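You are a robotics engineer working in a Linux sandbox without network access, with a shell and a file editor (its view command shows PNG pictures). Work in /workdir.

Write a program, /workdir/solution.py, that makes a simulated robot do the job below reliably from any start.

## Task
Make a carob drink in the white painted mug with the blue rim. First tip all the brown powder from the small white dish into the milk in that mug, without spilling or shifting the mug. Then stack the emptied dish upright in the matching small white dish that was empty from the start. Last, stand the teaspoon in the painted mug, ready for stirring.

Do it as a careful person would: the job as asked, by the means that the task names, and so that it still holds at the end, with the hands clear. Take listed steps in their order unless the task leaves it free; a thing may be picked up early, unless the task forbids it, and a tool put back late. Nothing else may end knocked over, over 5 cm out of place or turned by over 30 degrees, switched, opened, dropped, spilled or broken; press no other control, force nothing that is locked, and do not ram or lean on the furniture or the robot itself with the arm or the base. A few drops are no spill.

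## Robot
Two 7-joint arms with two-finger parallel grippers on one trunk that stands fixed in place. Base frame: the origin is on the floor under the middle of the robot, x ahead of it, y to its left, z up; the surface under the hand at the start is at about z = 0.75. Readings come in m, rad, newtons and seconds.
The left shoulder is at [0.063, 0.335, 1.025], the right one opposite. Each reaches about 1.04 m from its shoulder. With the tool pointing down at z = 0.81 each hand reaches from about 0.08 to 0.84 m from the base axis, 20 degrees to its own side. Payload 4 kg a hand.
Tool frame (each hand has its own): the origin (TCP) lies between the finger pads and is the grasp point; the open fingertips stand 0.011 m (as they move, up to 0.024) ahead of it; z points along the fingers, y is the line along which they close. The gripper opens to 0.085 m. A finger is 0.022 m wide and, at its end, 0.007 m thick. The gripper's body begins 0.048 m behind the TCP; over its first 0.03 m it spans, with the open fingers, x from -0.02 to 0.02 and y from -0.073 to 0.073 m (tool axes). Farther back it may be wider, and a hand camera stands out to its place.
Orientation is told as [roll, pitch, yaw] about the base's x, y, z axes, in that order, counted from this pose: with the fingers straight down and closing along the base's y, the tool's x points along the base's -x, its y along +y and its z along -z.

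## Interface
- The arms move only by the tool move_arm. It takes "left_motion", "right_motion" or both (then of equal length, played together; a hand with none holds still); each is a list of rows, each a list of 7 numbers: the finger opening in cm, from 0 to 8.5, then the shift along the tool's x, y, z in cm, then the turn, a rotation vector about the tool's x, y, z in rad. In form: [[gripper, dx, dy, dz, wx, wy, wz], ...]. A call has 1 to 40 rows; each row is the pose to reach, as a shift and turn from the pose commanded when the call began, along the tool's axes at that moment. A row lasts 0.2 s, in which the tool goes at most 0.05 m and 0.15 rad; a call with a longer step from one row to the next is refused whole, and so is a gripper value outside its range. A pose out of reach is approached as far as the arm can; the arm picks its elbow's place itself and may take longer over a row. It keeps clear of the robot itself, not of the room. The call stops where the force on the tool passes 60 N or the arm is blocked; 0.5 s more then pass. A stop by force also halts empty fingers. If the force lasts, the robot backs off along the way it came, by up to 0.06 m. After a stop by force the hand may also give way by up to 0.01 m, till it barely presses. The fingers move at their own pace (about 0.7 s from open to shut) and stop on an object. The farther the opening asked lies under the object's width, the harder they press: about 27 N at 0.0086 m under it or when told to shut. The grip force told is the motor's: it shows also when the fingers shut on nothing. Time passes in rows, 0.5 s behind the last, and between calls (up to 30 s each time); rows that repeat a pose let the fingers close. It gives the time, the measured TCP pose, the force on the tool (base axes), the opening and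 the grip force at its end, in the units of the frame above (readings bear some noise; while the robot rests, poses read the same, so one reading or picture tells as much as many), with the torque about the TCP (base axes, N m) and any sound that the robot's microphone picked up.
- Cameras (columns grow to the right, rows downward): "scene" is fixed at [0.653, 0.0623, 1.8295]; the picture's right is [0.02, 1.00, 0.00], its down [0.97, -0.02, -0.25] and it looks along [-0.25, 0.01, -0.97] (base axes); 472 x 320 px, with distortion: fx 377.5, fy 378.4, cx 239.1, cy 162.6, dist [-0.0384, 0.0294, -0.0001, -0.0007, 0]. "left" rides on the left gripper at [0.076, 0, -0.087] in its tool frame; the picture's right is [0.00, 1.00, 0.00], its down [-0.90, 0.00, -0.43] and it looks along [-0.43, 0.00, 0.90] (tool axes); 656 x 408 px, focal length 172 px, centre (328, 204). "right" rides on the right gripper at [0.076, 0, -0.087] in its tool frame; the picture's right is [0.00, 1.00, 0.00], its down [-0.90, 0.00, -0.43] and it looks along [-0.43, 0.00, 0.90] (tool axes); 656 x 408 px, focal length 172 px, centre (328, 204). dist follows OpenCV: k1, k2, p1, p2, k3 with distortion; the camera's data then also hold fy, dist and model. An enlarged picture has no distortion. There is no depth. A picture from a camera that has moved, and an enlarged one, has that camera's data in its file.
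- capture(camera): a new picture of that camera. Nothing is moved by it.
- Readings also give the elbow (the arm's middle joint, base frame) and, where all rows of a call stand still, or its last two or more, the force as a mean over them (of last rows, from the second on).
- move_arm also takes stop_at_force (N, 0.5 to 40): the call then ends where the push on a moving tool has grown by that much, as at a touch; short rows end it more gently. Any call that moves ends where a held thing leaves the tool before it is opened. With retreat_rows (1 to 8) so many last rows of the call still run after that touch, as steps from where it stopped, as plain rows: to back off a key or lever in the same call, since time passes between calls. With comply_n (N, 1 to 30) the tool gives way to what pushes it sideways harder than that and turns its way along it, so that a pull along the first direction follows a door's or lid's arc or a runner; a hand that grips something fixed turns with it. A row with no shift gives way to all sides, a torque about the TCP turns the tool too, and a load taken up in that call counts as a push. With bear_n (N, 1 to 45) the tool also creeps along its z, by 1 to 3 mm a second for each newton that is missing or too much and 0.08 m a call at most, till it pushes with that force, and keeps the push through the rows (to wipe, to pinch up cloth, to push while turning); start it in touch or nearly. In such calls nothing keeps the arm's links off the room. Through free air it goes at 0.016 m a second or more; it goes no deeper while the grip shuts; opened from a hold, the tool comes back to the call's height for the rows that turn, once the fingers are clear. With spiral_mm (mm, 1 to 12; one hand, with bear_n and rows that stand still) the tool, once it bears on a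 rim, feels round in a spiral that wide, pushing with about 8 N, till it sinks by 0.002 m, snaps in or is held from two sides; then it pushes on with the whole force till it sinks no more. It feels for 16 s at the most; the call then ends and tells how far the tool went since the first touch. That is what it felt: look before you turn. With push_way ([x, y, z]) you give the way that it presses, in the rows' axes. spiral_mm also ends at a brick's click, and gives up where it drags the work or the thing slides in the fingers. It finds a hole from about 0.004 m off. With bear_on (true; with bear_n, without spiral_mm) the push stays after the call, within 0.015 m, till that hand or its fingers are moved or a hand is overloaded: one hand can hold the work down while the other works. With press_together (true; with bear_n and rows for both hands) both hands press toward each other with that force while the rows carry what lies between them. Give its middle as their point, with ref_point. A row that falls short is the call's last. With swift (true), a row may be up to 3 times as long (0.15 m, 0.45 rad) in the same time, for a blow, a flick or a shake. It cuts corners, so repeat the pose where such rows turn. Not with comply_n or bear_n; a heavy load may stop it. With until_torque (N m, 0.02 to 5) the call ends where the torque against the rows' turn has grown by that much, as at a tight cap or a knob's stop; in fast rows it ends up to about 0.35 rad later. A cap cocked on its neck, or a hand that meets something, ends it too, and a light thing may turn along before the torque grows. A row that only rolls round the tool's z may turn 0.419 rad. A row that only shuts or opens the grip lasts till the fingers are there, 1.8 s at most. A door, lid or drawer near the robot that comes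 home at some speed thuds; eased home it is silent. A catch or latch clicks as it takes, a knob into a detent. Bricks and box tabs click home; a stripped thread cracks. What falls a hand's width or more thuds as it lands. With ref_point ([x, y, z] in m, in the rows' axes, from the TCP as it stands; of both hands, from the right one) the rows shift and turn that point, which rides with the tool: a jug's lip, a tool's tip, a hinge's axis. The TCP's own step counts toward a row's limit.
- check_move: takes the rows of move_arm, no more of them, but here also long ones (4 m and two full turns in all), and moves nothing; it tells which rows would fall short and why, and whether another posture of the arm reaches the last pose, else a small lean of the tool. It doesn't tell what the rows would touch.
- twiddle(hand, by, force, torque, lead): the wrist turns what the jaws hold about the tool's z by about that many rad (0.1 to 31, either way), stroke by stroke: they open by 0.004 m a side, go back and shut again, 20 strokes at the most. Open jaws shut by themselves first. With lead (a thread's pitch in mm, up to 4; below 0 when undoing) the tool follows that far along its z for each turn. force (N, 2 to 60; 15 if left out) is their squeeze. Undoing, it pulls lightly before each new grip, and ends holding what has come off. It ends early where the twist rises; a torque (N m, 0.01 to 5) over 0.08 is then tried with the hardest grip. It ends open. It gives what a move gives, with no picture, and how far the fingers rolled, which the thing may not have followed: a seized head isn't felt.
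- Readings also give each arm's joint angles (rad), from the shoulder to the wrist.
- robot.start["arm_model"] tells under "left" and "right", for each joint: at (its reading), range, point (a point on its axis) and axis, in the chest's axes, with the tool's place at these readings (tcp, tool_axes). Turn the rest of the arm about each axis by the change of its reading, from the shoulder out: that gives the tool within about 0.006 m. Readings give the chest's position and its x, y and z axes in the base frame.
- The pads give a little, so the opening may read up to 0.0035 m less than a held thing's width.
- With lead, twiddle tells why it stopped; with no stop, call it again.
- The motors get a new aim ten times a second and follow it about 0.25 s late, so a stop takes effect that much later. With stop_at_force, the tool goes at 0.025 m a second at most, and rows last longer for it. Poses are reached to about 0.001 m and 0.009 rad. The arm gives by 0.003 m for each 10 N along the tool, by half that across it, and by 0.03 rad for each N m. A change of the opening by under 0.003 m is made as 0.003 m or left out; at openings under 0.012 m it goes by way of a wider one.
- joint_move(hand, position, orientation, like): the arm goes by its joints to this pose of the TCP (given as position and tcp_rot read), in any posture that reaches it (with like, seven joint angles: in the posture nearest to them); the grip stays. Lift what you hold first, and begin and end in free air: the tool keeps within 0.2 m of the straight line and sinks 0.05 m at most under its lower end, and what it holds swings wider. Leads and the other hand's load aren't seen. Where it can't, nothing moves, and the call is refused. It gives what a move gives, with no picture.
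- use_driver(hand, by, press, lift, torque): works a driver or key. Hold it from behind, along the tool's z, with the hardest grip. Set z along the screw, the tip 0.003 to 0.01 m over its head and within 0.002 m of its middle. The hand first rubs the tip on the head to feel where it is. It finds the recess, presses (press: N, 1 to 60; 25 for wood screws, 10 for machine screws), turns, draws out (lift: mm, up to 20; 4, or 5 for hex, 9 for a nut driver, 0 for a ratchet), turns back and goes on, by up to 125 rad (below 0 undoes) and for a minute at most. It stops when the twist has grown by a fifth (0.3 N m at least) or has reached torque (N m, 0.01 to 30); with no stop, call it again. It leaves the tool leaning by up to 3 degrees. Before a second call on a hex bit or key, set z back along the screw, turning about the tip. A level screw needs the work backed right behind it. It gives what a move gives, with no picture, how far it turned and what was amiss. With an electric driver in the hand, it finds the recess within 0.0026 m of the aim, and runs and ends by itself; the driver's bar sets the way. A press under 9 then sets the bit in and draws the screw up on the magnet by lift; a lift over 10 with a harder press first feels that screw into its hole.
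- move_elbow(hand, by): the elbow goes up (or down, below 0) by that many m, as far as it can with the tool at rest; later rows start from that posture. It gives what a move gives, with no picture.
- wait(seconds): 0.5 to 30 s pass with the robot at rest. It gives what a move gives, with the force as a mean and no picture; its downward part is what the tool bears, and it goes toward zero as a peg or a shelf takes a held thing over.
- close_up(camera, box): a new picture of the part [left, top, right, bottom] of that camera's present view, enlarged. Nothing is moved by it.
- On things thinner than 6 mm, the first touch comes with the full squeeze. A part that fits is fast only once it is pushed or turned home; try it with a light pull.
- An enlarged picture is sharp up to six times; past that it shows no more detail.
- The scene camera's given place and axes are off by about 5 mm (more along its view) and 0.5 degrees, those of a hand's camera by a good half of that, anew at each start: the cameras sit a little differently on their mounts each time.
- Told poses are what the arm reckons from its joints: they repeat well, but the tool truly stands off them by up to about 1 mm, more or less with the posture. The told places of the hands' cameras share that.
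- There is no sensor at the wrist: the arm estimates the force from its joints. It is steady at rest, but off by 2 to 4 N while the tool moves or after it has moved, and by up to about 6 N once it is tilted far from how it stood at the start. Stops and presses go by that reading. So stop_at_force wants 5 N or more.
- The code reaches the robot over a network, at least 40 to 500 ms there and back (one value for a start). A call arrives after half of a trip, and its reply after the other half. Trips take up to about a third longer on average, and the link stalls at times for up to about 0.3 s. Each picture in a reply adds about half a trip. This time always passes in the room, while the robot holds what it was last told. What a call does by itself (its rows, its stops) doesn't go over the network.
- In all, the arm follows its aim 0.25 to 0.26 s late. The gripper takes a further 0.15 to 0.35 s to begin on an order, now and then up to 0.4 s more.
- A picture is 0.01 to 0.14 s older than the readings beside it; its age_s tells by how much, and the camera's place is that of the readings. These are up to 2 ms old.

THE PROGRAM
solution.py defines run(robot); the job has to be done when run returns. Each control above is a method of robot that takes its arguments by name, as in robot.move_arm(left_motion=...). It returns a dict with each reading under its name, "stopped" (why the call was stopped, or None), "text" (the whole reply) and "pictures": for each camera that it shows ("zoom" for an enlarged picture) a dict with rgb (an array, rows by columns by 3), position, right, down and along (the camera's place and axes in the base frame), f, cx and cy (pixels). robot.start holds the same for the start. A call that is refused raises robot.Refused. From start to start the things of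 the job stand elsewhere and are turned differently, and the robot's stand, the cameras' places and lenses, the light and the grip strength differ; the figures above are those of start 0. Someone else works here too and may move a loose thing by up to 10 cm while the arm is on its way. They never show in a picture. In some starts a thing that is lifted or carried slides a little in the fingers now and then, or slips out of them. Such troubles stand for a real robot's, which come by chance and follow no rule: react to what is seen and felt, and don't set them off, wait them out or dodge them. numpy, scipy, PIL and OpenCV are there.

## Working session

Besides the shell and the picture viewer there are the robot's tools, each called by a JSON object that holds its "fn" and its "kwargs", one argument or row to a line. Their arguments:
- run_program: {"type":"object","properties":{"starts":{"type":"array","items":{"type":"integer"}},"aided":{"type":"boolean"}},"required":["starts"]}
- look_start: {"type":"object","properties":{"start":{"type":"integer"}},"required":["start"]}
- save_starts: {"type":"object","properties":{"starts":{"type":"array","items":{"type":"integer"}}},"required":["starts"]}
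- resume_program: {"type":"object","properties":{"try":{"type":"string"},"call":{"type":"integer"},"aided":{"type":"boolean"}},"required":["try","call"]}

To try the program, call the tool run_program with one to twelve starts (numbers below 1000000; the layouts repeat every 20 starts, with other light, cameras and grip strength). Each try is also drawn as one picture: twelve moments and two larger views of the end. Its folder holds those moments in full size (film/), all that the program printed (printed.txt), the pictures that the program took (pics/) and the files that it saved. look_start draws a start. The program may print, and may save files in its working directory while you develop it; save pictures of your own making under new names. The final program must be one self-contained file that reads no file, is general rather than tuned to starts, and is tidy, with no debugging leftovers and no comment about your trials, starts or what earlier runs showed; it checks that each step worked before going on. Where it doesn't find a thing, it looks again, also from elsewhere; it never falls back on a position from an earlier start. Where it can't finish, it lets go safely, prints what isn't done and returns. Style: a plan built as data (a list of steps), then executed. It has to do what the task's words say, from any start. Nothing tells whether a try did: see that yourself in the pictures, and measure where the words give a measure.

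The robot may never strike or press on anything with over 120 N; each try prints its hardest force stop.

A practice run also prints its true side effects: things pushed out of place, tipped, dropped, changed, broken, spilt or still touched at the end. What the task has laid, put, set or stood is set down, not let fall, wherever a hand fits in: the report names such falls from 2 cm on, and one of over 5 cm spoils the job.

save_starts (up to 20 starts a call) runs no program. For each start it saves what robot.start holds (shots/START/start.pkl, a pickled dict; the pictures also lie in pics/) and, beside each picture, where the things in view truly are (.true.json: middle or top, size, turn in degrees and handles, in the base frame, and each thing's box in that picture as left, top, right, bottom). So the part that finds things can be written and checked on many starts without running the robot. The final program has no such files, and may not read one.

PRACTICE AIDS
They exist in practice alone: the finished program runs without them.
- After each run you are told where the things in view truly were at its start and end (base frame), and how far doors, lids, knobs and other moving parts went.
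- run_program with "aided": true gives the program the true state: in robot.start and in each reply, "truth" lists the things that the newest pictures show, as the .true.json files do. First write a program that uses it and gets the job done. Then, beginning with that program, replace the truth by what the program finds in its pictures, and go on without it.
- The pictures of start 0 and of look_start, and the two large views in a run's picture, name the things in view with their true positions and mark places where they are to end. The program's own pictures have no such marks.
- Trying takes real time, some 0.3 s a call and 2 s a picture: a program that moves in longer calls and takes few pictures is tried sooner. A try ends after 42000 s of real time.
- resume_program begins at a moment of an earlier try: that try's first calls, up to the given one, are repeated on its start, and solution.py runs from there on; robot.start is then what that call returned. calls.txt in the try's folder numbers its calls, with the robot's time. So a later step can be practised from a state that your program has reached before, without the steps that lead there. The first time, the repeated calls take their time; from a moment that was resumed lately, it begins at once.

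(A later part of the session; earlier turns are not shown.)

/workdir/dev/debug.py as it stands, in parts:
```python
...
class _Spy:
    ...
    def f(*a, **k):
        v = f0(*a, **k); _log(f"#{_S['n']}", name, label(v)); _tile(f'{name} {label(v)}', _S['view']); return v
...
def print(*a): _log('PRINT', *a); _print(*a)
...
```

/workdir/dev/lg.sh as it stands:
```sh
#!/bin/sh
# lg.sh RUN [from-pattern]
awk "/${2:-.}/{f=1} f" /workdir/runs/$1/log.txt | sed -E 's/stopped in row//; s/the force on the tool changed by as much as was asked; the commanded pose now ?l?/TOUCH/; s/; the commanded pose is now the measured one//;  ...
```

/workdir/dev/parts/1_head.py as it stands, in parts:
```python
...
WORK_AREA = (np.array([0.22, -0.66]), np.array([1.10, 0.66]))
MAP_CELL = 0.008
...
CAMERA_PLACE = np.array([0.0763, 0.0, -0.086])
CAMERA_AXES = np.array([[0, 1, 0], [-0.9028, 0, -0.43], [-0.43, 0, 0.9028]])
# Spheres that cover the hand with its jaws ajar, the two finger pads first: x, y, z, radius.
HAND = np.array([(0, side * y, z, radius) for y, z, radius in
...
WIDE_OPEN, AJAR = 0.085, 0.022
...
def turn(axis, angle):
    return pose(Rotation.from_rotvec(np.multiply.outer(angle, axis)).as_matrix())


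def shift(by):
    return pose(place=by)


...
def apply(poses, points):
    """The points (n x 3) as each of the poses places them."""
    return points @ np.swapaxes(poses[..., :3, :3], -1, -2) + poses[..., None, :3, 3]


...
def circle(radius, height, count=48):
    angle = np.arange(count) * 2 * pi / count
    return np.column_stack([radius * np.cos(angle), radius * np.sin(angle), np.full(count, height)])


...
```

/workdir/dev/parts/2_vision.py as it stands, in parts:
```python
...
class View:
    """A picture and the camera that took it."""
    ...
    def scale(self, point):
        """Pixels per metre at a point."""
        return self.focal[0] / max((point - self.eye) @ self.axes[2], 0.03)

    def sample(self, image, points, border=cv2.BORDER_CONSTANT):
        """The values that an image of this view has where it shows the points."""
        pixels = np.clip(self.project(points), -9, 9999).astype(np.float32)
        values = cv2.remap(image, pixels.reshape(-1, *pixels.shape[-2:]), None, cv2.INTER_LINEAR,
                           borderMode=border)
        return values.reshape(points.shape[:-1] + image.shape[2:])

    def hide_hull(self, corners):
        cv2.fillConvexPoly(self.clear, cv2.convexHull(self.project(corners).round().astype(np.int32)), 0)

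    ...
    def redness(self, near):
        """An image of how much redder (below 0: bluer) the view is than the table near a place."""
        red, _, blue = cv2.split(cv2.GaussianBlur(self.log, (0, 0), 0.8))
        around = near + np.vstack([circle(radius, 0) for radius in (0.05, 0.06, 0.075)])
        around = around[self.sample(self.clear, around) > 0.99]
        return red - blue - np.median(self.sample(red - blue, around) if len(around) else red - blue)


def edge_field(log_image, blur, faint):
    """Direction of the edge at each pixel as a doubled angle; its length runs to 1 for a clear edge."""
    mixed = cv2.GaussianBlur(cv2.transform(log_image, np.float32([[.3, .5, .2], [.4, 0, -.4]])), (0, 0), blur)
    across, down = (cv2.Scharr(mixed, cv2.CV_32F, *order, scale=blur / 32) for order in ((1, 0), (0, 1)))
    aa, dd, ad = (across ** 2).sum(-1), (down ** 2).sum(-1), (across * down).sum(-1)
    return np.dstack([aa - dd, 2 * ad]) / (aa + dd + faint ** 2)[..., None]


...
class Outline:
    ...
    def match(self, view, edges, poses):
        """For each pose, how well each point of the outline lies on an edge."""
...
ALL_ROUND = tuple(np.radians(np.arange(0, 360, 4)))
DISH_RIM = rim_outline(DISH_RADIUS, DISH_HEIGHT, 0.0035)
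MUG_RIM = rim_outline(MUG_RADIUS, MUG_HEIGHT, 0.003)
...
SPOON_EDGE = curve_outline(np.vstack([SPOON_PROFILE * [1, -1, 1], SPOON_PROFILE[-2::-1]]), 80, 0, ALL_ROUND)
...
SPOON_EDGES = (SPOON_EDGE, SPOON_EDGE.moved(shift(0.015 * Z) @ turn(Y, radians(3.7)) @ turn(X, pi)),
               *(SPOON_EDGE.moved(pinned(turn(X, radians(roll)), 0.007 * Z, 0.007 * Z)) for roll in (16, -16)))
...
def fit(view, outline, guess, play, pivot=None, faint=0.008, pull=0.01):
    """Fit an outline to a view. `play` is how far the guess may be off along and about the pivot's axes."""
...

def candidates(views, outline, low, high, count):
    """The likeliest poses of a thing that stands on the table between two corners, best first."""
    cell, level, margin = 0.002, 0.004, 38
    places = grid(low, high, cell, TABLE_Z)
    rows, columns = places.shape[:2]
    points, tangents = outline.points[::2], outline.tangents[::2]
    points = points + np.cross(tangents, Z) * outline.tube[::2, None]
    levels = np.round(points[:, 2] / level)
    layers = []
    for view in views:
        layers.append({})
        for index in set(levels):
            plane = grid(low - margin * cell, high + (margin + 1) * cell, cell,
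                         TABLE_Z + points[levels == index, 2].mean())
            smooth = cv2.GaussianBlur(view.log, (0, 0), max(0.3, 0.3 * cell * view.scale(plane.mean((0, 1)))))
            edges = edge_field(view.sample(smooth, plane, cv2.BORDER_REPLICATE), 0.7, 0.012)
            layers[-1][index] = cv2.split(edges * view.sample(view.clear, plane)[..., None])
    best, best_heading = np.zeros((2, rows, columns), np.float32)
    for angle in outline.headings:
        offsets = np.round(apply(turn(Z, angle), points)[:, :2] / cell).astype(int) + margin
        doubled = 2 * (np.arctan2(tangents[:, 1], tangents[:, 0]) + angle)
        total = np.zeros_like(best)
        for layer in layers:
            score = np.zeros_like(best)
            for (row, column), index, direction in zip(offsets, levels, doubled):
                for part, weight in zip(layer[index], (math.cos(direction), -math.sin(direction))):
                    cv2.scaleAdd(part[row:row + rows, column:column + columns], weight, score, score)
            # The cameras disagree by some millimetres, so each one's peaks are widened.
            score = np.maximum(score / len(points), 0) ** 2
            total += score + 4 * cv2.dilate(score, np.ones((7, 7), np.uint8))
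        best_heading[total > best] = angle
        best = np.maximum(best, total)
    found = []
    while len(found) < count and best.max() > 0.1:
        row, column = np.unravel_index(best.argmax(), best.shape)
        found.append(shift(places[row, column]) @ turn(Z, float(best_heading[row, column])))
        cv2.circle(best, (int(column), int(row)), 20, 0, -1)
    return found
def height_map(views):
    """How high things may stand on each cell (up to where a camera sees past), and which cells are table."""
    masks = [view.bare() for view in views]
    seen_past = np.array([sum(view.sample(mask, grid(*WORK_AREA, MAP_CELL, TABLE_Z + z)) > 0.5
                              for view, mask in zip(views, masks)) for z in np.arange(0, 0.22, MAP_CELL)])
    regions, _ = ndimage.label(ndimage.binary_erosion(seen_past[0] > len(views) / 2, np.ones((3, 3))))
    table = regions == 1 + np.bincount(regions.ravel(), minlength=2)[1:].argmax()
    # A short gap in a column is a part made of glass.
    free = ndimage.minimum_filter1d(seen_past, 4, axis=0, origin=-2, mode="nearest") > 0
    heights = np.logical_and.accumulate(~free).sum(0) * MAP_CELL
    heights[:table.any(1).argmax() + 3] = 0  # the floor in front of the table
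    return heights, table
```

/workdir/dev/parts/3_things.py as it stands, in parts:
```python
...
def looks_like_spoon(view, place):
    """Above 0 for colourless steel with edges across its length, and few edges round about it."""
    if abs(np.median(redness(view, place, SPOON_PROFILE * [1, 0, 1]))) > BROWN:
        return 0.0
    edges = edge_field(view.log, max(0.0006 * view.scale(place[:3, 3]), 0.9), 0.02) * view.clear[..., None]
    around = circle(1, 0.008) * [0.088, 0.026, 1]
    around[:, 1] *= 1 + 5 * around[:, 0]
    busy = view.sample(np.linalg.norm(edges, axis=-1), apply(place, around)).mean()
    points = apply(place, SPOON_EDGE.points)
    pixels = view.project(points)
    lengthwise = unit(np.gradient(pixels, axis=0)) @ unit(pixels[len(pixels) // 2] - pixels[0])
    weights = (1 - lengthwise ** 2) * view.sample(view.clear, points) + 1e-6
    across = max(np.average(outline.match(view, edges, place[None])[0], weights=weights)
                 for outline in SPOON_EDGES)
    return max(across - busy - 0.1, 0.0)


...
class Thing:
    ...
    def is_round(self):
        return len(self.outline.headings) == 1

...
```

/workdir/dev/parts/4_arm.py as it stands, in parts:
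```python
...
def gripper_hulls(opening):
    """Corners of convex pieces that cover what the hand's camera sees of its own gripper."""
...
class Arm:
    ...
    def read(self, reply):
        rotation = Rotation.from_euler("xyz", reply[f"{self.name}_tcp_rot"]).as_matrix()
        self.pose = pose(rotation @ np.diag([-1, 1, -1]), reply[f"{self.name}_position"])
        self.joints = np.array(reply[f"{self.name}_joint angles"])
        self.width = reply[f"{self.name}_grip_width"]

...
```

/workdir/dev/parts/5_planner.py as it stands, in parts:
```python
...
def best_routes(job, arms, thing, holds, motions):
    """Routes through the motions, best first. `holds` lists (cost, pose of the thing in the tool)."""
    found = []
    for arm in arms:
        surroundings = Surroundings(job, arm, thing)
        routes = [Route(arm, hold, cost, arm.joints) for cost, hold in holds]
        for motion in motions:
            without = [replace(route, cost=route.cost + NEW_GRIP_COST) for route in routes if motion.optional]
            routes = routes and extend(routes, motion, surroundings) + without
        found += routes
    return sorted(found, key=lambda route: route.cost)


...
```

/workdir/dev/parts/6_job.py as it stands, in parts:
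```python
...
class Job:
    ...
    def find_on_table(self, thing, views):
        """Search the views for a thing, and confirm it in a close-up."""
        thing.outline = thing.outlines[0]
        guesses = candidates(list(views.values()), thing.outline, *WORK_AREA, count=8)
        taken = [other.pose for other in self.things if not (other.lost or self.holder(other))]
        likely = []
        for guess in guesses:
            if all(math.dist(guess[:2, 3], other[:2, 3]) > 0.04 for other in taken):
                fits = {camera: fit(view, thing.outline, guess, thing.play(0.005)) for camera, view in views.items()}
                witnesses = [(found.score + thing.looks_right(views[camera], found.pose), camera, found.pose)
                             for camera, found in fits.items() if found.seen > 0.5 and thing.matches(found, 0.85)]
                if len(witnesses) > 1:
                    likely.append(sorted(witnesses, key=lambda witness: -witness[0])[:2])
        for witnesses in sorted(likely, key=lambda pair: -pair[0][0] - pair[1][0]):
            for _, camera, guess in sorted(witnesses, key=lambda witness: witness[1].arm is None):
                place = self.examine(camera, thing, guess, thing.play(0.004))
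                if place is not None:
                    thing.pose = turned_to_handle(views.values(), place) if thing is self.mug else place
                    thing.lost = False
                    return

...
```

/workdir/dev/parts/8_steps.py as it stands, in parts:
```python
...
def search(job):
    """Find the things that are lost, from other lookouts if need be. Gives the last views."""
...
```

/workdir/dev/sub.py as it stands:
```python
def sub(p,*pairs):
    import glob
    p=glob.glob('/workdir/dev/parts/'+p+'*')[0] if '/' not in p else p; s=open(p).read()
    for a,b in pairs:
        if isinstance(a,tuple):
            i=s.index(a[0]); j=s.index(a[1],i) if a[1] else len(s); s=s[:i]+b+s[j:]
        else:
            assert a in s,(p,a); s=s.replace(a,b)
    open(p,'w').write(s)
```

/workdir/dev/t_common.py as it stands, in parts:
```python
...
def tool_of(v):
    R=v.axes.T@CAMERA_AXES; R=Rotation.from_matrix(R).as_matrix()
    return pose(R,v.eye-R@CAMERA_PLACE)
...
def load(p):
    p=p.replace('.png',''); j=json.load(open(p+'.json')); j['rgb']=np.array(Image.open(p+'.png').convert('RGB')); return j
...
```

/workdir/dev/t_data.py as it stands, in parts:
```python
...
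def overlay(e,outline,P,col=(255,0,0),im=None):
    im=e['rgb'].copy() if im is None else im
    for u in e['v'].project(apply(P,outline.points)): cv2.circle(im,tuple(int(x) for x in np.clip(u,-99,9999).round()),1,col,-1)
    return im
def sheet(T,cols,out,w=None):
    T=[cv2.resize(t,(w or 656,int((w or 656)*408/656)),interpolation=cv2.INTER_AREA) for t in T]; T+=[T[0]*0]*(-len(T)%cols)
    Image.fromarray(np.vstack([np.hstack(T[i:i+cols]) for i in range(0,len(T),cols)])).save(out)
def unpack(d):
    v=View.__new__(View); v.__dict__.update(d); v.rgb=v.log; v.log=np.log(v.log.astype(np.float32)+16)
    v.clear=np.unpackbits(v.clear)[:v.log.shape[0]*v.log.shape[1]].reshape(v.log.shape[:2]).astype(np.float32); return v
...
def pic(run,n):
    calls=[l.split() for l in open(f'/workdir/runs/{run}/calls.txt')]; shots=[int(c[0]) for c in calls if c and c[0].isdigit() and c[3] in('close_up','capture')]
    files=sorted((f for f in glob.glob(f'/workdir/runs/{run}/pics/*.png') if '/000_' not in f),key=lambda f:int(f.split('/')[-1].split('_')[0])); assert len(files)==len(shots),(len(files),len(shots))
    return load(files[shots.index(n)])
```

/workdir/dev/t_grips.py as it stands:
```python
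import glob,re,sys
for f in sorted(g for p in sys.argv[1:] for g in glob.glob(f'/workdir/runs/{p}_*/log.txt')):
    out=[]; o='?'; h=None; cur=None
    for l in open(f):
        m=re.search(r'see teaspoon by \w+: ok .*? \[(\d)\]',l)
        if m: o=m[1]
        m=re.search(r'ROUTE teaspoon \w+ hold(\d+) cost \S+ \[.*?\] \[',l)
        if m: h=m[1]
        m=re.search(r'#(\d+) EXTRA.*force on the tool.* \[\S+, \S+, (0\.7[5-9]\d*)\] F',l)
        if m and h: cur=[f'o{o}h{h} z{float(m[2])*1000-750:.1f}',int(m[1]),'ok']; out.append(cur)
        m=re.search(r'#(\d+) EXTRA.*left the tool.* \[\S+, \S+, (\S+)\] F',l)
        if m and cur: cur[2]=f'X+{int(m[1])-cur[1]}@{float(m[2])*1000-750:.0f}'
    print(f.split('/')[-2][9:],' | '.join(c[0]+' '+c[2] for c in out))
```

```bash
cd /workdir; dev/lg.sh 036_start114 | grep -v CHECK | sed -n '/ROUTE teaspoon/,$p' | grep -v "ROUTE None" | cut -c1-150 | head -50
```

```text
 150.1 #64 ROUTE teaspoon right hold5 cost 9.6 [0 2] [150 7 2] 1s q [-0.03 0.95 0.38 0.97 -0.36 1.66 -0.1 ]
 150.1 #65 see teaspoon by right: ok 0.80/1.00 d=3.4 [0] at [ 0.564 -0.383 0.75 ] tilt 0.0
 152.7 #67 see teaspoon by right: NO 0.09/1.00 d=1.9 [1] at [ 0.566 -0.382 0.75 ] tilt 0.0
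 152.7 PRINT pick up the teaspoon: the teaspoon is no longer where it was
 159.0 #76 handle 0.07
 159.0 #77 see teaspoon by left: NO 0.66/1.00 d=3.1 [3] at [0.664 0.488 0.75 ] tilt 0.0
 159.0 #78 see teaspoon by right: NO 0.69/1.00 d=2.7 [0] at [0.668 0.491 0.75 ] tilt 0.0
 159.0 #79 see teaspoon by left: NO 0.44/1.00 d=2.8 [0] at [ 0.901 -0.661 0.75 ] tilt 0.0
 159.0 #80 see teaspoon by scene: ok 0.54/1.00 d=2.8 [3] at [ 0.891 -0.647 0.75 ] tilt 0.0
 159.0 PRINT pick up the teaspoon: no clear way is within reach
 186.4 MAP calibrated [True, True]
 190.9 #96 ROUTE teaspoon right hold1 cost 16.2 [0 7] [ 57 270 2] 0s q [-0.3 0.87 0.45 1.58 -1.86 0.7 1.61]
 190.9 #97 see teaspoon by right: NO 0.46/1.00 d=6.1 [3] at [ 0.897 -0.649 0.75 ] tilt 0.0
 190.9 PRINT pick up the teaspoon: the teaspoon is no longer where it was
 195.9 #106 handle 0.08
 195.9 #107 see teaspoon by right: ok 0.73/1.00 d=4.9 [2] at [ 0.835 -0.567 0.75 ] tilt 0.0
 195.9 PRINT pick up the teaspoon: no clear way is within reach
 219.0 MAP calibrated [True, True]
 224.7 #123 ROUTE teaspoon right hold6 cost 12.9 [0 2] [688 90 2] 1s q [ 0.04 1.14 0.61 0.65 -0.18 1.05 1.7 ]
 224.7 #124 see teaspoon by right: NO 0.58/1.00 d=9.0 [0] at [ 0.842 -0.562 0.75 ] tilt 0.0
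 224.7 PRINT pick up the teaspoon: the teaspoon is no longer where it was
 230.6 #133 handle 0.08
 230.6 #134 see teaspoon by right: NO 0.49/1.00 d=2.1 [3] at [ 0.894 -0.647 0.75 ] tilt 0.0
 230.6 #135 see teaspoon by scene: NO 0.56/1.00 d=4.8 [0] at [ 0.884 -0.648 0.75 ] tilt 0.0
 230.6 #136 see teaspoon by right: ok 0.74/1.00 d=4.3 [2] at [ 0.835 -0.567 0.75 ] tilt 0.0
 248.9 #138 ROUTE teaspoon right hold6 cost 12.9 [0 2] [688 90 2] 1s q [ 0.04 1.14 0.62 0.65 -0.19 1.05 1.7 ]
 248.9 #139 see teaspoon by right: NO 0.60/1.00 d=11.2 [3] at [ 0.843 -0.558 0.75 ] tilt 0.0
 248.9 PRINT pick up the teaspoon: the teaspoon is no longer where it was
 255.0 #148 handle 0.08
 255.0 #149 see teaspoon by right: NO 0.49/1.00 d=1.8 [3] at [ 0.895 -0.646 0.75 ] tilt 0.0
 255.0 #150 see teaspoon by scene: NO 0.54/1.00 d=0.1 [3] at [ 0.888 -0.647 0.75 ] tilt 0.0
 255.0 #151 see teaspoon by left: NO 0.54/1.00 d=7.1 [2] at [ 0.492 -0.285 0.75 ] tilt 0.0
 255.0 #152 see teaspoon by scene: NO 0.37/1.00 d=0.8 [1] at [ 0.485 -0.271 0.75 ] tilt 0.0
 255.0 #153 see teaspoon by right: NO 0.52/1.00 d=4.4 [0] at [ 0.494 -0.314 0.75 ] tilt 0.0
 255.0 #154 see teaspoon by left: NO 0.58/1.00 d=5.3 [3] at [ 0.482 -0.311 0.75 ] tilt 0.0
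 255.0 #155 see teaspoon by left: NO 0.57/1.00 d=3.5 [0] at [ 0.494 -0.141 0.75 ] tilt 0.0
 255.0 #156 see teaspoon by scene: NO 0.43/1.00 d=3.6 [0] at [ 0.487 -0.15 0.75 ] tilt 0.0
 255.0 #157 see teaspoon by right: ok 0.73/1.00 d=5.1 [2] at [ 0.835 -0.566 0.75 ] tilt 0.0
 280.6 #159 ROUTE teaspoon right hold6 cost 12.9 [0 2] [688 90 2] 1s q [ 0.05 1.14 0.62 0.66 -0.19 1.05 1.7 ]
 280.6 #160 see teaspoon by right: NO 0.58/1.00 d=6.8 [0] at [ 0.842 -0.565 0.75 ] tilt 0.0
 280.6 PRINT pick up the teaspoon: the teaspoon is no longer where it was
 286.5 #169 handle 0.07
 286.5 #170 see teaspoon by left: NO 0.62/1.00 d=5.9 [3] at [0.666 0.493 0.75 ] tilt 0.0
 286.5 #171 see teaspoon by right: NO 0.66/1.00 d=9.6 [0] at [0.667 0.494 0.75 ] tilt 0.0
 286.5 #172 see teaspoon by right: NO 0.69/1.00 d=1.4 [3] at [0.675 0.452 0.75 ] tilt 0.0
 286.5 #173 see teaspoon by left: NO 0.62/1.00 d=4.6 [0] at [0.671 0.448 0.75 ] tilt 0.0
 286.5 #174 see teaspoon by right: NO 0.56/0.95 d=2.4 [2] at [ 0.493 -0.324 0.75 ] tilt 0.0
 286.5 #175 see teaspoon by left: NO 0.54/1.00 d=5.8 [0] at [ 0.493 -0.32 0.75 ] tilt 0.0
 286.5 #176 see teaspoon by right: ok 0.73/1.00 d=5.3 [2] at [ 0.835 -0.567 0.75 ] tilt 0.0
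 309.6 #178 ROUTE teaspoon right hold6 cost 12.9 [0 2] [688 90 2] 1s q [ 0.05 1.14 0.63 0.66 -0.2 1.04 1.71]
```

View /workdir/runs/036_start114/looks.png

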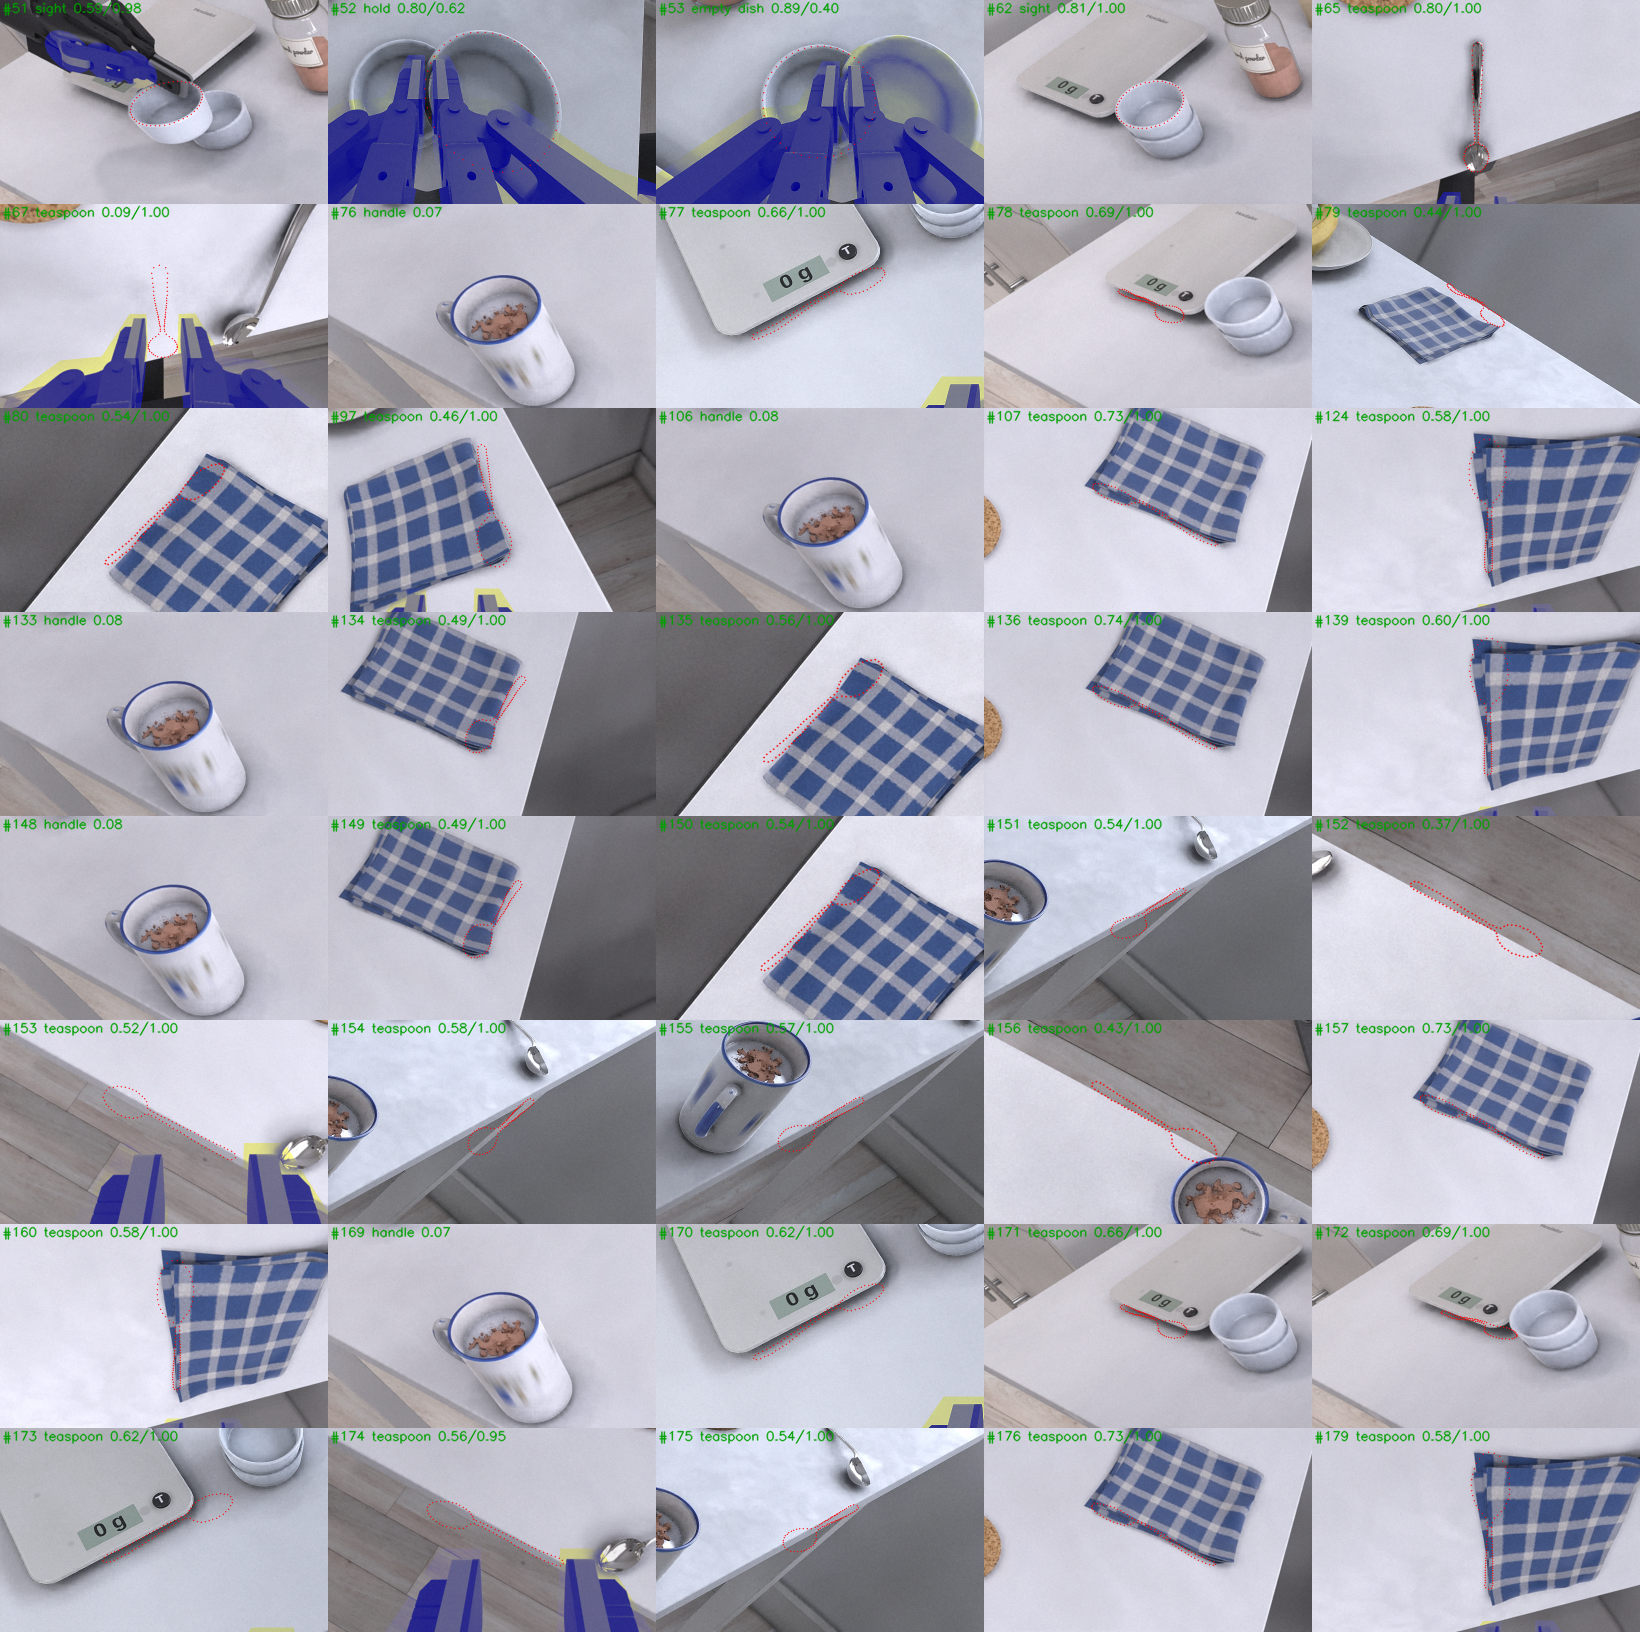

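```bash
cd /workdir; cat > /tmp/b.py <<'EOF'
exec(open('/workdir/dev/t_data.py').read())
P=shift([.57,-.462,.75])@turn(Z,radians(147)); T=[]; V=[]
for n in (71,72,73):
    p=pic('036_start114',n); v=View(p); V.append(v); f=fit(v,SPOON_EDGE,P,[.005,.005,0,0,0,.05]); print(n,f.score,f.seen,looks_like_spoon(v,f.pose))
    T.append(overlay(dict(rgb=p['rgb'],v=v),SPOON_EDGE,f.pose))
sheet(T,3,'pics/c.png',520)
print([c[:2,3].round(2) for c in candidates(V,SPOON_EDGE,*WORK_AREA,8)])
EOF
python3 /tmp/b.py
```

```text
71 0.49891689508549764 1.0 0.0
72 0.6815546781871724 1.0 0.1684551111349609
73 0.6502230911065849 1.0 0.0
[array([ 0.49, -0.32]), array([ 0.83, -0.56]), array([ 0.49, -0.21]), array([0.66, 0.49]), array([0.67, 0.45]), array([ 0.49, -0.28]), array([ 0.49, -0.48]), array([ 0.49, -0.14])]
```

View /workdir/pics/c.png

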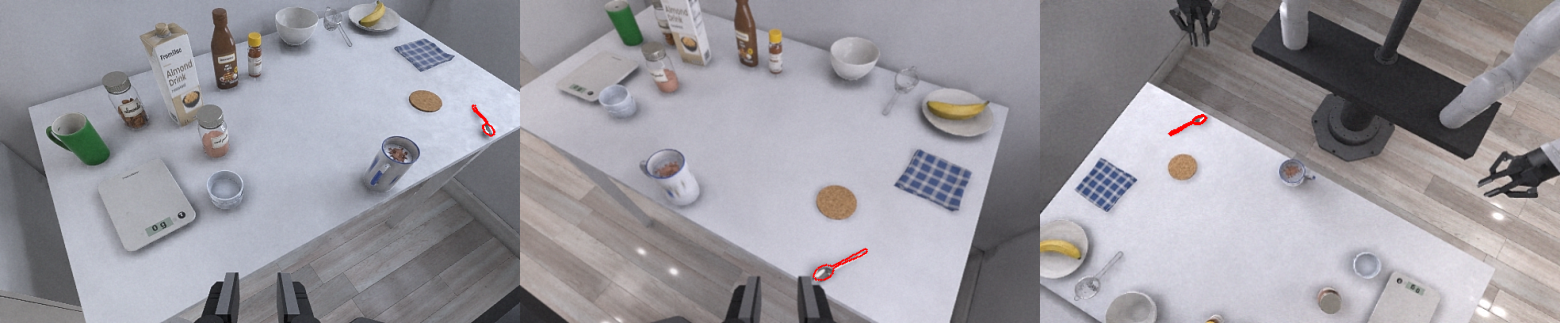

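```bash
cd /workdir; python3 - <<'EOF'
exec(open('dev/sub.py').read())
sub('2_',('''def candidates(views, outline, low, high, count):
    """The likeliest poses of a thing that stands on the table between two corners, best first."""
    cell, level, margin = 0.002, 0.004, 38
''','''def candidates(views, outline, likelihood, count=8):
    """The likeliest poses of a thing on the table, best first. `likelihood` is a map of the work area."""
    (low, high), cell, level, margin = WORK_AREA, 0.002, 0.004, 38
'''),("""    found = []
    while len(found)""","""    best *= cv2.resize(likelihood, (columns, rows))
    found = []
    while len(found)"""),
("""    return heights, table
""",'''    return heights, table


def amid_table(views):
    """The cells that are bare table or a slender gap in it, away from its edges and from wide things."""
    near = ndimage.distance_transform_edt(~height_map(views)[1]) * MAP_CELL < 0.04
    return ndimage.distance_transform_edt(near) * MAP_CELL > 0.04
'''))
sub('6_',("""        guesses = candidates(list(views.values()), thing.outline, *WORK_AREA, count=8)
""","""        usual = amid_table(views.values()) | (self.room > 0) | thing.is_round()
        guesses = candidates(views.values(), thing.outline, np.where(usual, 1.0, 0.4))
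"""))
sub('1_',("CAMERA_AXES = np.array([[0, 1, 0], [-0.9028, 0, -0.43], [-0.43, 0, 0.9028]])\n",""))
EOF
echo "CAMERA_AXES = np.array([[0, 1, 0], [-0.9028, 0, -0.43], [-0.43, 0, 0.9028]])" >> dev/t_common.py
cat > dev/t_prior.py <<'EOF'
exec(open('/workdir/dev/t_data.py').read())
def rank(C,p):
    r=[i for i,c in enumerate(C) if math.dist(c[:2,3],p)<.015]; return r[0] if r else '-'
def go(name,V,p):
    u=amid_table(V); c=tuple(((np.array(p)-WORK_AREA[0])/MAP_CELL).round().astype(int))
    print(f'{name}:{int(ndimage.distance_transform_edt(u)[c])}',rank(candidates(V,SPOON_EDGE,np.ones((2,2)),16),p),rank(candidates(V,SPOON_EDGE,np.where(u,1.,.4)),p),end=' | ',flush=True)
k=int(sys.argv[1])
if k: go('114b',[View(pic('036_start114',n)) for n in (71,72,73)],(.57,-.462))
for f in sorted(glob.glob('/workdir/runs/023*/log.txt')+glob.glob('/workdir/runs/036*/log.txt'))[k::2]:
    d=pickle.load(open(sorted(glob.glob(f[:-7]+'state*.pkl'),key=lambda f:(len(f),f))[0],'rb'))
    go(f[-11:-8],[unpack(v) for v in d['views'][:3]],d['poses'][3][:2,3])
EOF
python3 dev/t_prior.py 0 > /tmp/o0 2>&1 & python3 dev/t_prior.py 1 > /tmp/o1 2>&1; wait; cat /tmp/o0; echo; cat /tmp/o1
```

```text
100:0 0 0 | 102:13 0 0 | 104:1 0 0 | 106:7 0 0 | 108:1 2 0 | 110:0 1 - | 112:0 0 0 | 114:1 0 0 | 116:0 0 0 | 118:13 0 0 | 
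114b:1 10 0 | 101:1 0 0 | 103:1 0 0 | 105:1 0 0 | 107:0 0 - | 109:0 0 1 | 111:0 0 0 | 113:18 0 0 | 115:0 1 0 | 117:1 0 0 | 119:0 0 0 | 
```

```bash
cd /workdir && cat > /tmp/c.py <<'EOF'
exec(open('/workdir/dev/t_data.py').read())
T=[]
for r in ('023_start100','023_start107','036_start110','036_start112','036_start116','023_start104'):
    d=pickle.load(open(sorted(glob.glob(f'/workdir/runs/{r}/state*.pkl'))[0],'rb')); V=[unpack(v) for v in d['views'][:3]]
    t=height_map(V)[1]; im=np.dstack([t*150+amid_table(V)*100]*3).astype(np.uint8); c=tuple(((d['poses'][3][:2,3]-WORK_AREA[0])/MAP_CELL).round().astype(int)); im[c]=255,0,0
    T.append(cv2.resize(im,None,fx=2,fy=2,interpolation=0))
Image.fromarray(np.vstack([np.hstack(T[:3]),np.hstack(T[3:])])).save('pics/c.png')
EOF
python3 /tmp/c.py
```

```text
(no output)
```

View /workdir/pics/c.png

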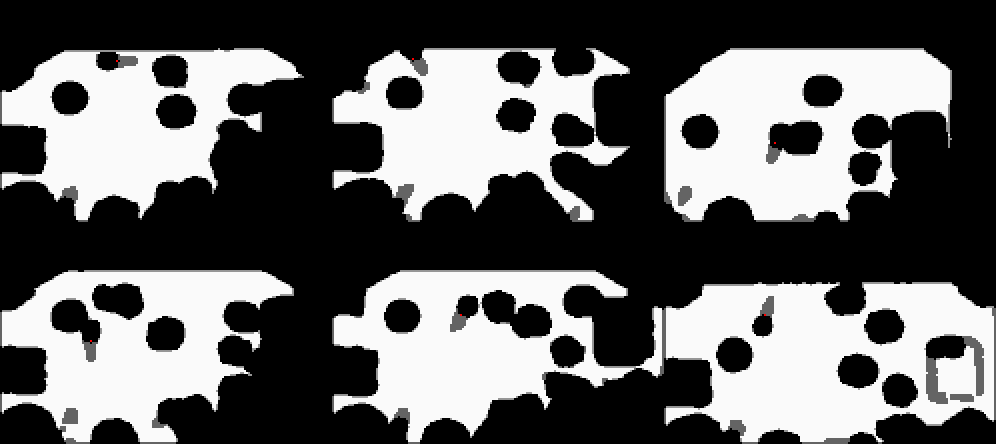

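```bash
cd /workdir; python3 - <<'EOF'
exec(open('dev/sub.py').read())
sub('2_',('''def candidates(views, outline, likelihood, count=8):
    """The likeliest poses of a thing on the table, best first. `likelihood` is a map of the work area."""
''','''def candidates(views, outline, count=10):
    """The likeliest poses of a thing that stands on the table, best first."""
'''),("    best *= cv2.resize(likelihood, (columns, rows))\n",""),
('''

def amid_table(views):
    """The cells that are bare table or a slender gap in it, away from its edges and from wide things."""
    near = ndimage.distance_transform_edt(~height_map(views)[1]) * MAP_CELL < 0.04
    return ndimage.distance_transform_edt(near) * MAP_CELL > 0.04
''',''),
("""    layers = []
""","""    # Both ends of a long thing have to match, as a straight edge fits one of them.
    parts = np.int_(points[:, 0] > 0.022) if len(outline.headings) > 1 else np.arange(len(points)) % 2
    layers = []
"""),
("""            score = np.zeros_like(best)
            for (row, column), index, direction in zip(offsets, levels, doubled):
                for part, weight in zip(layer[index], (math.cos(direction), -math.sin(direction))):
                    cv2.scaleAdd(part[row:row + rows, column:column + columns], weight, score, score)
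            # The cameras disagree by some millimetres, so each one's peaks are widened.
            score = np.maximum(score / len(points), 0) ** 2
""","""            sums = np.zeros((2, rows, columns), np.float32)
            for (row, column), index, direction, part in zip(offsets, levels, doubled, parts):
                for field, weight in zip(layer[index], (math.cos(direction), -math.sin(direction))):
                    cv2.scaleAdd(field[row:row + rows, column:column + columns], weight, sums[part], sums[part])
            score = np.maximum(sums, 0).prod(0) / np.float32(np.bincount(parts).prod())
            # The cameras disagree by some millimetres, so each one's peaks are widened.
"""))
sub('6_',("""        usual = amid_table(views.values()) | (self.room > 0) | thing.is_round()
        guesses = candidates(views.values(), thing.outline, np.where(usual, 1.0, 0.4))
""","""        guesses = candidates(views.values(), thing.outline)
"""))
s=open('dev/t_prior.py').read()
a=s.index("    u=amid"); b=s.index("k=int")
s=s[:a]+"    print(f'{name}:',rank(candidates(V,SPOON_EDGE),p),*[rank(candidates(V,o),P[:2,3]) for o,P in zip((MUG_RIM,DISH_RIM,DISH_RIM),others)],end=' | ',flush=True)\n"+s[b:]
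s=s.replace("def go(name,V,p)","def go(name,V,p,others=())").replace("d['poses'][3][:2,3])","d['poses'][3][:2,3],d['poses'])")
open('dev/t_prior.py','w').write(s)
EOF
python3 dev/t_prior.py 0 > /tmp/o0 2>&1 & python3 dev/t_prior.py 1 > /tmp/o1 2>&1; wait; cat /tmp/o0; echo; cat /tmp/o1
```

```text
100: 0 0 1 0 | 102: 0 0 1 0 | 104: 0 0 1 0 | 106: 0 0 1 0 | 108: 0 0 1 0 | 110: 0 0 1 0 | 112: 0 0 1 0 | 114: 0 0 0 1 | 116: 0 0 0 1 | 118: 0 0 0 1 | 
114b: 4 | 101: 0 0 0 1 | 103: 0 0 1 0 | 105: 0 0 0 1 | 107: 0 0 1 0 | 109: 0 0 1 0 | 111: 0 0 1 0 | 113: 0 0 1 0 | 115: 0 0 1 0 | 117: 0 0 0 1 | 119: 0 0 1 0 | 
```

```bash
cd /workdir; cat > dev/t_odd.py <<'EOF'
exec(open('/workdir/dev/t_data.py').read())
import re
k=int(sys.argv[1]); D=[]
for f in sorted(glob.glob('/workdir/runs/023*/log.txt')+glob.glob('/workdir/runs/036*/log.txt'))[k::2]:
    run=f.split('/')[-2]
    for l in open(f):
        m=re.search(r'#(\d+) see teaspoon by (\w+): (\w+) (\S+)/.* at \[(.*?)\]',l)
        if not m or float(m[4])<.45: continue
        p=np.array(m[5].split(),float); v=View(pic(run,int(m[1])))
        if m[2]!='scene':
            for c in gripper_hulls(AJAR if int(m[1])>30 else WIDE_OPEN): v.hide_hull(apply(tool_of(v),c))
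        G=np.array([shift(p+[dx,dy,0])@turn(Z,a) for a in ALL_ROUND for dx in (-.003,0,.003) for dy in (-.003,0,.003)])
        g=G[SPOON_EDGE.match(v,edge_field(v.log,max(.001*v.scale(p),.9),.008)*v.clear[...,None],G).mean(1).argmax()]
        F=max((fit(v,o,g,[.003,.003,0,0,0,.03]) for o in SPOON_EDGES[::2]),key=lambda f:f.score)
        around=circle(1,0.004)*[0.088,0.026,1]; around[:,1]*=1+5*around[:,0]; around=apply(F.pose,around)
        col=v.sample(cv2.GaussianBlur(v.log,(0,0),2),around)[v.sample(v.clear,around)>.99]
        D.append((run[-3:],int(m[1]),m[2],m[3]=='ok' and p[1]>-.53,F.score,looks_like_spoon(v,F.pose),col))
pickle.dump(D,open(f'/tmp/odd{k}.pkl','wb'))
EOF
python3 dev/t_odd.py 0 & python3 dev/t_odd.py 1; wait; cat > /tmp/d.py <<'EOF'
import pickle,numpy as np
D=sum((pickle.load(open(f'/tmp/odd{k}.pkl','rb')) for k in (0,1)),[])
def odd(c,t): r=c[:,0]-c[:,2]; return (abs(r-np.median(r))>t).mean()
def dark(c,t): r=c.mean(1); return (r<np.percentile(r,75)-t).mean()
T=[d for d in D if d[3]]; print(len(T),'score',np.sort([d[4] for d in T])[:8].round(2),'like',np.sort([d[5] for d in T])[:12].round(2))
print('odd',np.sort([odd(d[6],.15) for d in T])[-8:].round(2),'dark',np.sort([dark(d[6],.4) for d in T])[-8:].round(2))
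print([(d[0],d[1],f'{d[4]:.2f} {d[5]:.2f} {odd(d[6],.15):.2f} {dark(d[6],.4):.2f}') for d in D if not d[3] and d[5]>0])
EOF
python3 /tmp/d.py
```

```text
112 score [0.55 0.57 0.57 0.6  0.62 0.63 0.63 0.64] like [0.04 0.1  0.16 0.19 0.2  0.21 0.21 0.22 0.22 0.23 0.23 0.25]
odd [0. 0. 0. 0. 0. 0. 0. 0.] dark [0.07 0.08 0.12 0.17 0.18 0.25 0.29 0.73]
[('104', 136, '0.73 0.00 0.00 0.08'), ('108', 114, '0.55 0.02 0.17 0.21'), ('108', 131, '0.51 0.03 0.17 0.21'), ('114', 107, '0.73 0.04 0.19 0.21'), ('114', 134, '0.48 0.08 0.17 0.21'), ('114', 149, '0.43 0.07 0.17 0.19'), ('114', 150, '0.51 0.05 0.19 0.23'), ('114', 157, '0.73 0.01 0.19 0.21'), ('114', 176, '0.73 0.05 0.19 0.21')]
```

```bash
cd /workdir && python3 - <<'EOF'
exec(open('dev/sub.py').read())
sub('3_',("and few edges round about it.","and few edges or colours round about it."),
("""    points = apply(place, SPOON_EDGE.points)
    pixels""","""    tints = redness(view, place, around)
    busy += (abs(tints - np.median(tints)) > 0.15).mean()
    points = apply(place, SPOON_EDGE.points)
    pixels"""))
EOF
python3 dev/t_grips.py 036 | tr '\n' ';'; echo; dev/lg.sh 036_start113 | grep -v CHECK | sed -n '/ROUTE powder/,$p' | cut -c1-170 | head -8; echo; dev/lg.sh 036_start117 | grep -v CHECK | sed -n '/ROUTE teaspoon/,$p' | grep -v "ROUTE None\|handle" | cut -c1-165
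```

```text
110 o0h8 z25.7 ok | o0h8 z26.8 ok | o0h5 z26.1 ok;111 o2h0 z24.7 ok;112 o2h1 z24.0 ok;113 o3h4 z26.0 ok;114 ;115 o0h2 z25.9 ok;116 o0h5 z26.0 ok;117 o0h1 z24.4 X+5@64 | o0h3 z25.6 X+4@81 | o2h3 z25.7 X+5@64 | o0h3 z25.7 ok;118 o2h3 z25.6 ok;119 o0h4 z26.6 ok;
 81.6 #22 ROUTE powder dish left hold4 cost 10.8 [300 2] [240 35 148 2] [300 35] 30s q [-0.11 0.86 0.22 1.6 -1.41 1.18 2.15]
 81.6 #23 see powder dish by left: ok 0.87/0.84 d=2.7 at [0.687 0.104 0.75 ] tilt 0.0
 83.7 #25 see powder dish by left: ok 0.90/0.69 d=0.6 at [0.687 0.103 0.75 ] tilt 0.0
 88.6 #28 EXTRA 2 (left): the held thing left the tool [0.7145, 0.136, 0.8224] F [0.5, -1.9, 2.1] w 0.0
 88.6 PRINT pick up the dish of powder: the powder dish slipped out of the fingers
 94.1 #31 ROUTE None left hold0 cost 0.5 [0] 0s q [-0.37 -0.15 0.58 2.14 -0.83 1.18 1.83]
 94.1 #35 see powder dish by left: ok 0.85/1.00 d=1.0 at [0.691 0.113 0.75 ] tilt 0.0
 132.2 #37 ROUTE powder dish left hold4 cost 10.8 [300 2] [240 35 148 2] [300 35] 28s q [-0.11 0.87 0.25 1.56 -1.4 1.2 2.13]

 141.4 #64 ROUTE teaspoon right hold1 cost 15.5 [0 2] [300 -7 2] 0s q [ 0.22 0.92 0.4 0.97 -0.31 1.32 0.74]
 141.4 #65 see teaspoon by right: ok 0.78/1.00 d=2.7 [0] at [ 0.717 -0.276 0.75 ] tilt 0.0
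 144.1 #67 see teaspoon by right: ok 0.82/1.00 d=1.8 [0] at [ 0.718 -0.277 0.75 ] tilt 0.0
 150.1 #69 EXTRA 16 (right): TOUCH [0.7456, -0.2582, 0.7744] F [1.2, -1.0, 1.7] w 0.0221
 155.0 #74 EXTRA 6 (right): the held thing left the tool [0.6704, -0.1671, 0.8136] F [2.1, -1.8, 1.5] w 0.0
 155.0 PRINT stand the teaspoon in the mug: the teaspoon slipped out of the fingers
 160.3 #84 see teaspoon by right: ok 0.77/1.00 d=0.6 [2] at [ 0.678 -0.222 0.75 ] tilt 0.0
 176.4 #86 ROUTE teaspoon right hold3 cost 10.1 [0 2] [285 -7 2] 1s q [ 0.31 0.98 0.31 0.83 -0.14 1.49 0.79]
 176.4 #87 see teaspoon by right: ok 0.81/1.00 d=2.3 [0] at [ 0.676 -0.223 0.75 ] tilt 0.0
 179.0 #89 see teaspoon by right: ok 0.83/1.00 d=1.9 [0] at [ 0.678 -0.222 0.75 ] tilt 0.0
 185.1 #91 EXTRA 16 (right): TOUCH [0.7013, -0.196, 0.7756] F [0.5, -1.6, 2.2] w 0.0221
 188.9 #94 EXTRA 2 (right): the held thing left the tool [0.701, -0.1956, 0.8143] F [1.0, -1.4, 0.4] w 0.0
 188.9 PRINT stand the teaspoon in the mug: the teaspoon slipped out of the fingers
 189.6 #95 EXTRA 1 (right): the held thing left the tool [0.7007, -0.1956, 0.8312] F [0.8, -0.7, 0.4] w 0.0
 189.6 PRINT stand the teaspoon in the mug: the right hand stopped 0.073 m and 0.00 rad short
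 195.1 #105 see teaspoon by right: ok 0.82/1.00 d=1.1 [0] at [ 0.687 -0.211 0.75 ] tilt 0.0
 209.9 #107 ROUTE teaspoon right hold3 cost 11.6 [0 2] [285 -7 2] 0s q [ 0.3 1.02 0.26 0.74 -0.11 1.54 0.69]
 209.9 #108 see teaspoon by right: ok 0.82/1.00 d=3.3 [2] at [ 0.686 -0.214 0.75 ] tilt 0.0
 212.5 #110 see teaspoon by right: ok 0.81/1.00 d=1.2 [2] at [ 0.687 -0.214 0.75 ] tilt 0.0
 218.3 #112 EXTRA 16 (right): TOUCH [0.7098, -0.1866, 0.7757] F [-0.1, -1.2, 1.7] w 0.0221
 224.1 #117 EXTRA 7 (right): the held thing left the tool [0.606, -0.0717, 0.8137] F [1.3, -1.2, 0.0] w 0.0
 224.1 PRINT stand the teaspoon in the mug: the teaspoon slipped out of the fingers
 228.8 #127 see teaspoon by right: ok 0.81/1.00 d=0.8 [0] at [ 0.652 -0.146 0.75 ] tilt 0.0
 244.5 #129 ROUTE teaspoon right hold3 cost 9.9 [0 2] [285 -7 2] 1s q [ 0.45 0.95 0.27 0.9 -0.08 1.42 0.98]
 244.5 #130 see teaspoon by right: ok 0.80/1.00 d=1.2 [0] at [ 0.651 -0.147 0.75 ] tilt 0.0
 247.0 #132 see teaspoon by right: ok 0.86/1.00 d=1.7 [0] at [ 0.651 -0.145 0.75 ] tilt 0.0
 252.5 #134 EXTRA 14 (right): TOUCH [0.662, -0.1121, 0.7757] F [1.3, -1.2, 1.9] w 0.0221
 259.0 #139 ROUTE teaspoon right hold0 cost 7.7 [285 -7 2] 0s q [0.95 0.93 0.16 1.16 0.02 1.15 0.98]
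 260.4 #141 see mug by right: ok 0.95/1.00 d=0.6 at [0.567 0.161 0.75 ] tilt 0.0
 260.4 #142 hold 0.84/0.55 (far 0.81) w=0.0083 d=[0.3 0.1 0.1] r=[-0. -0.3 -0.1] at [0.472 0.053 0.88 ] tilt 0.2
```

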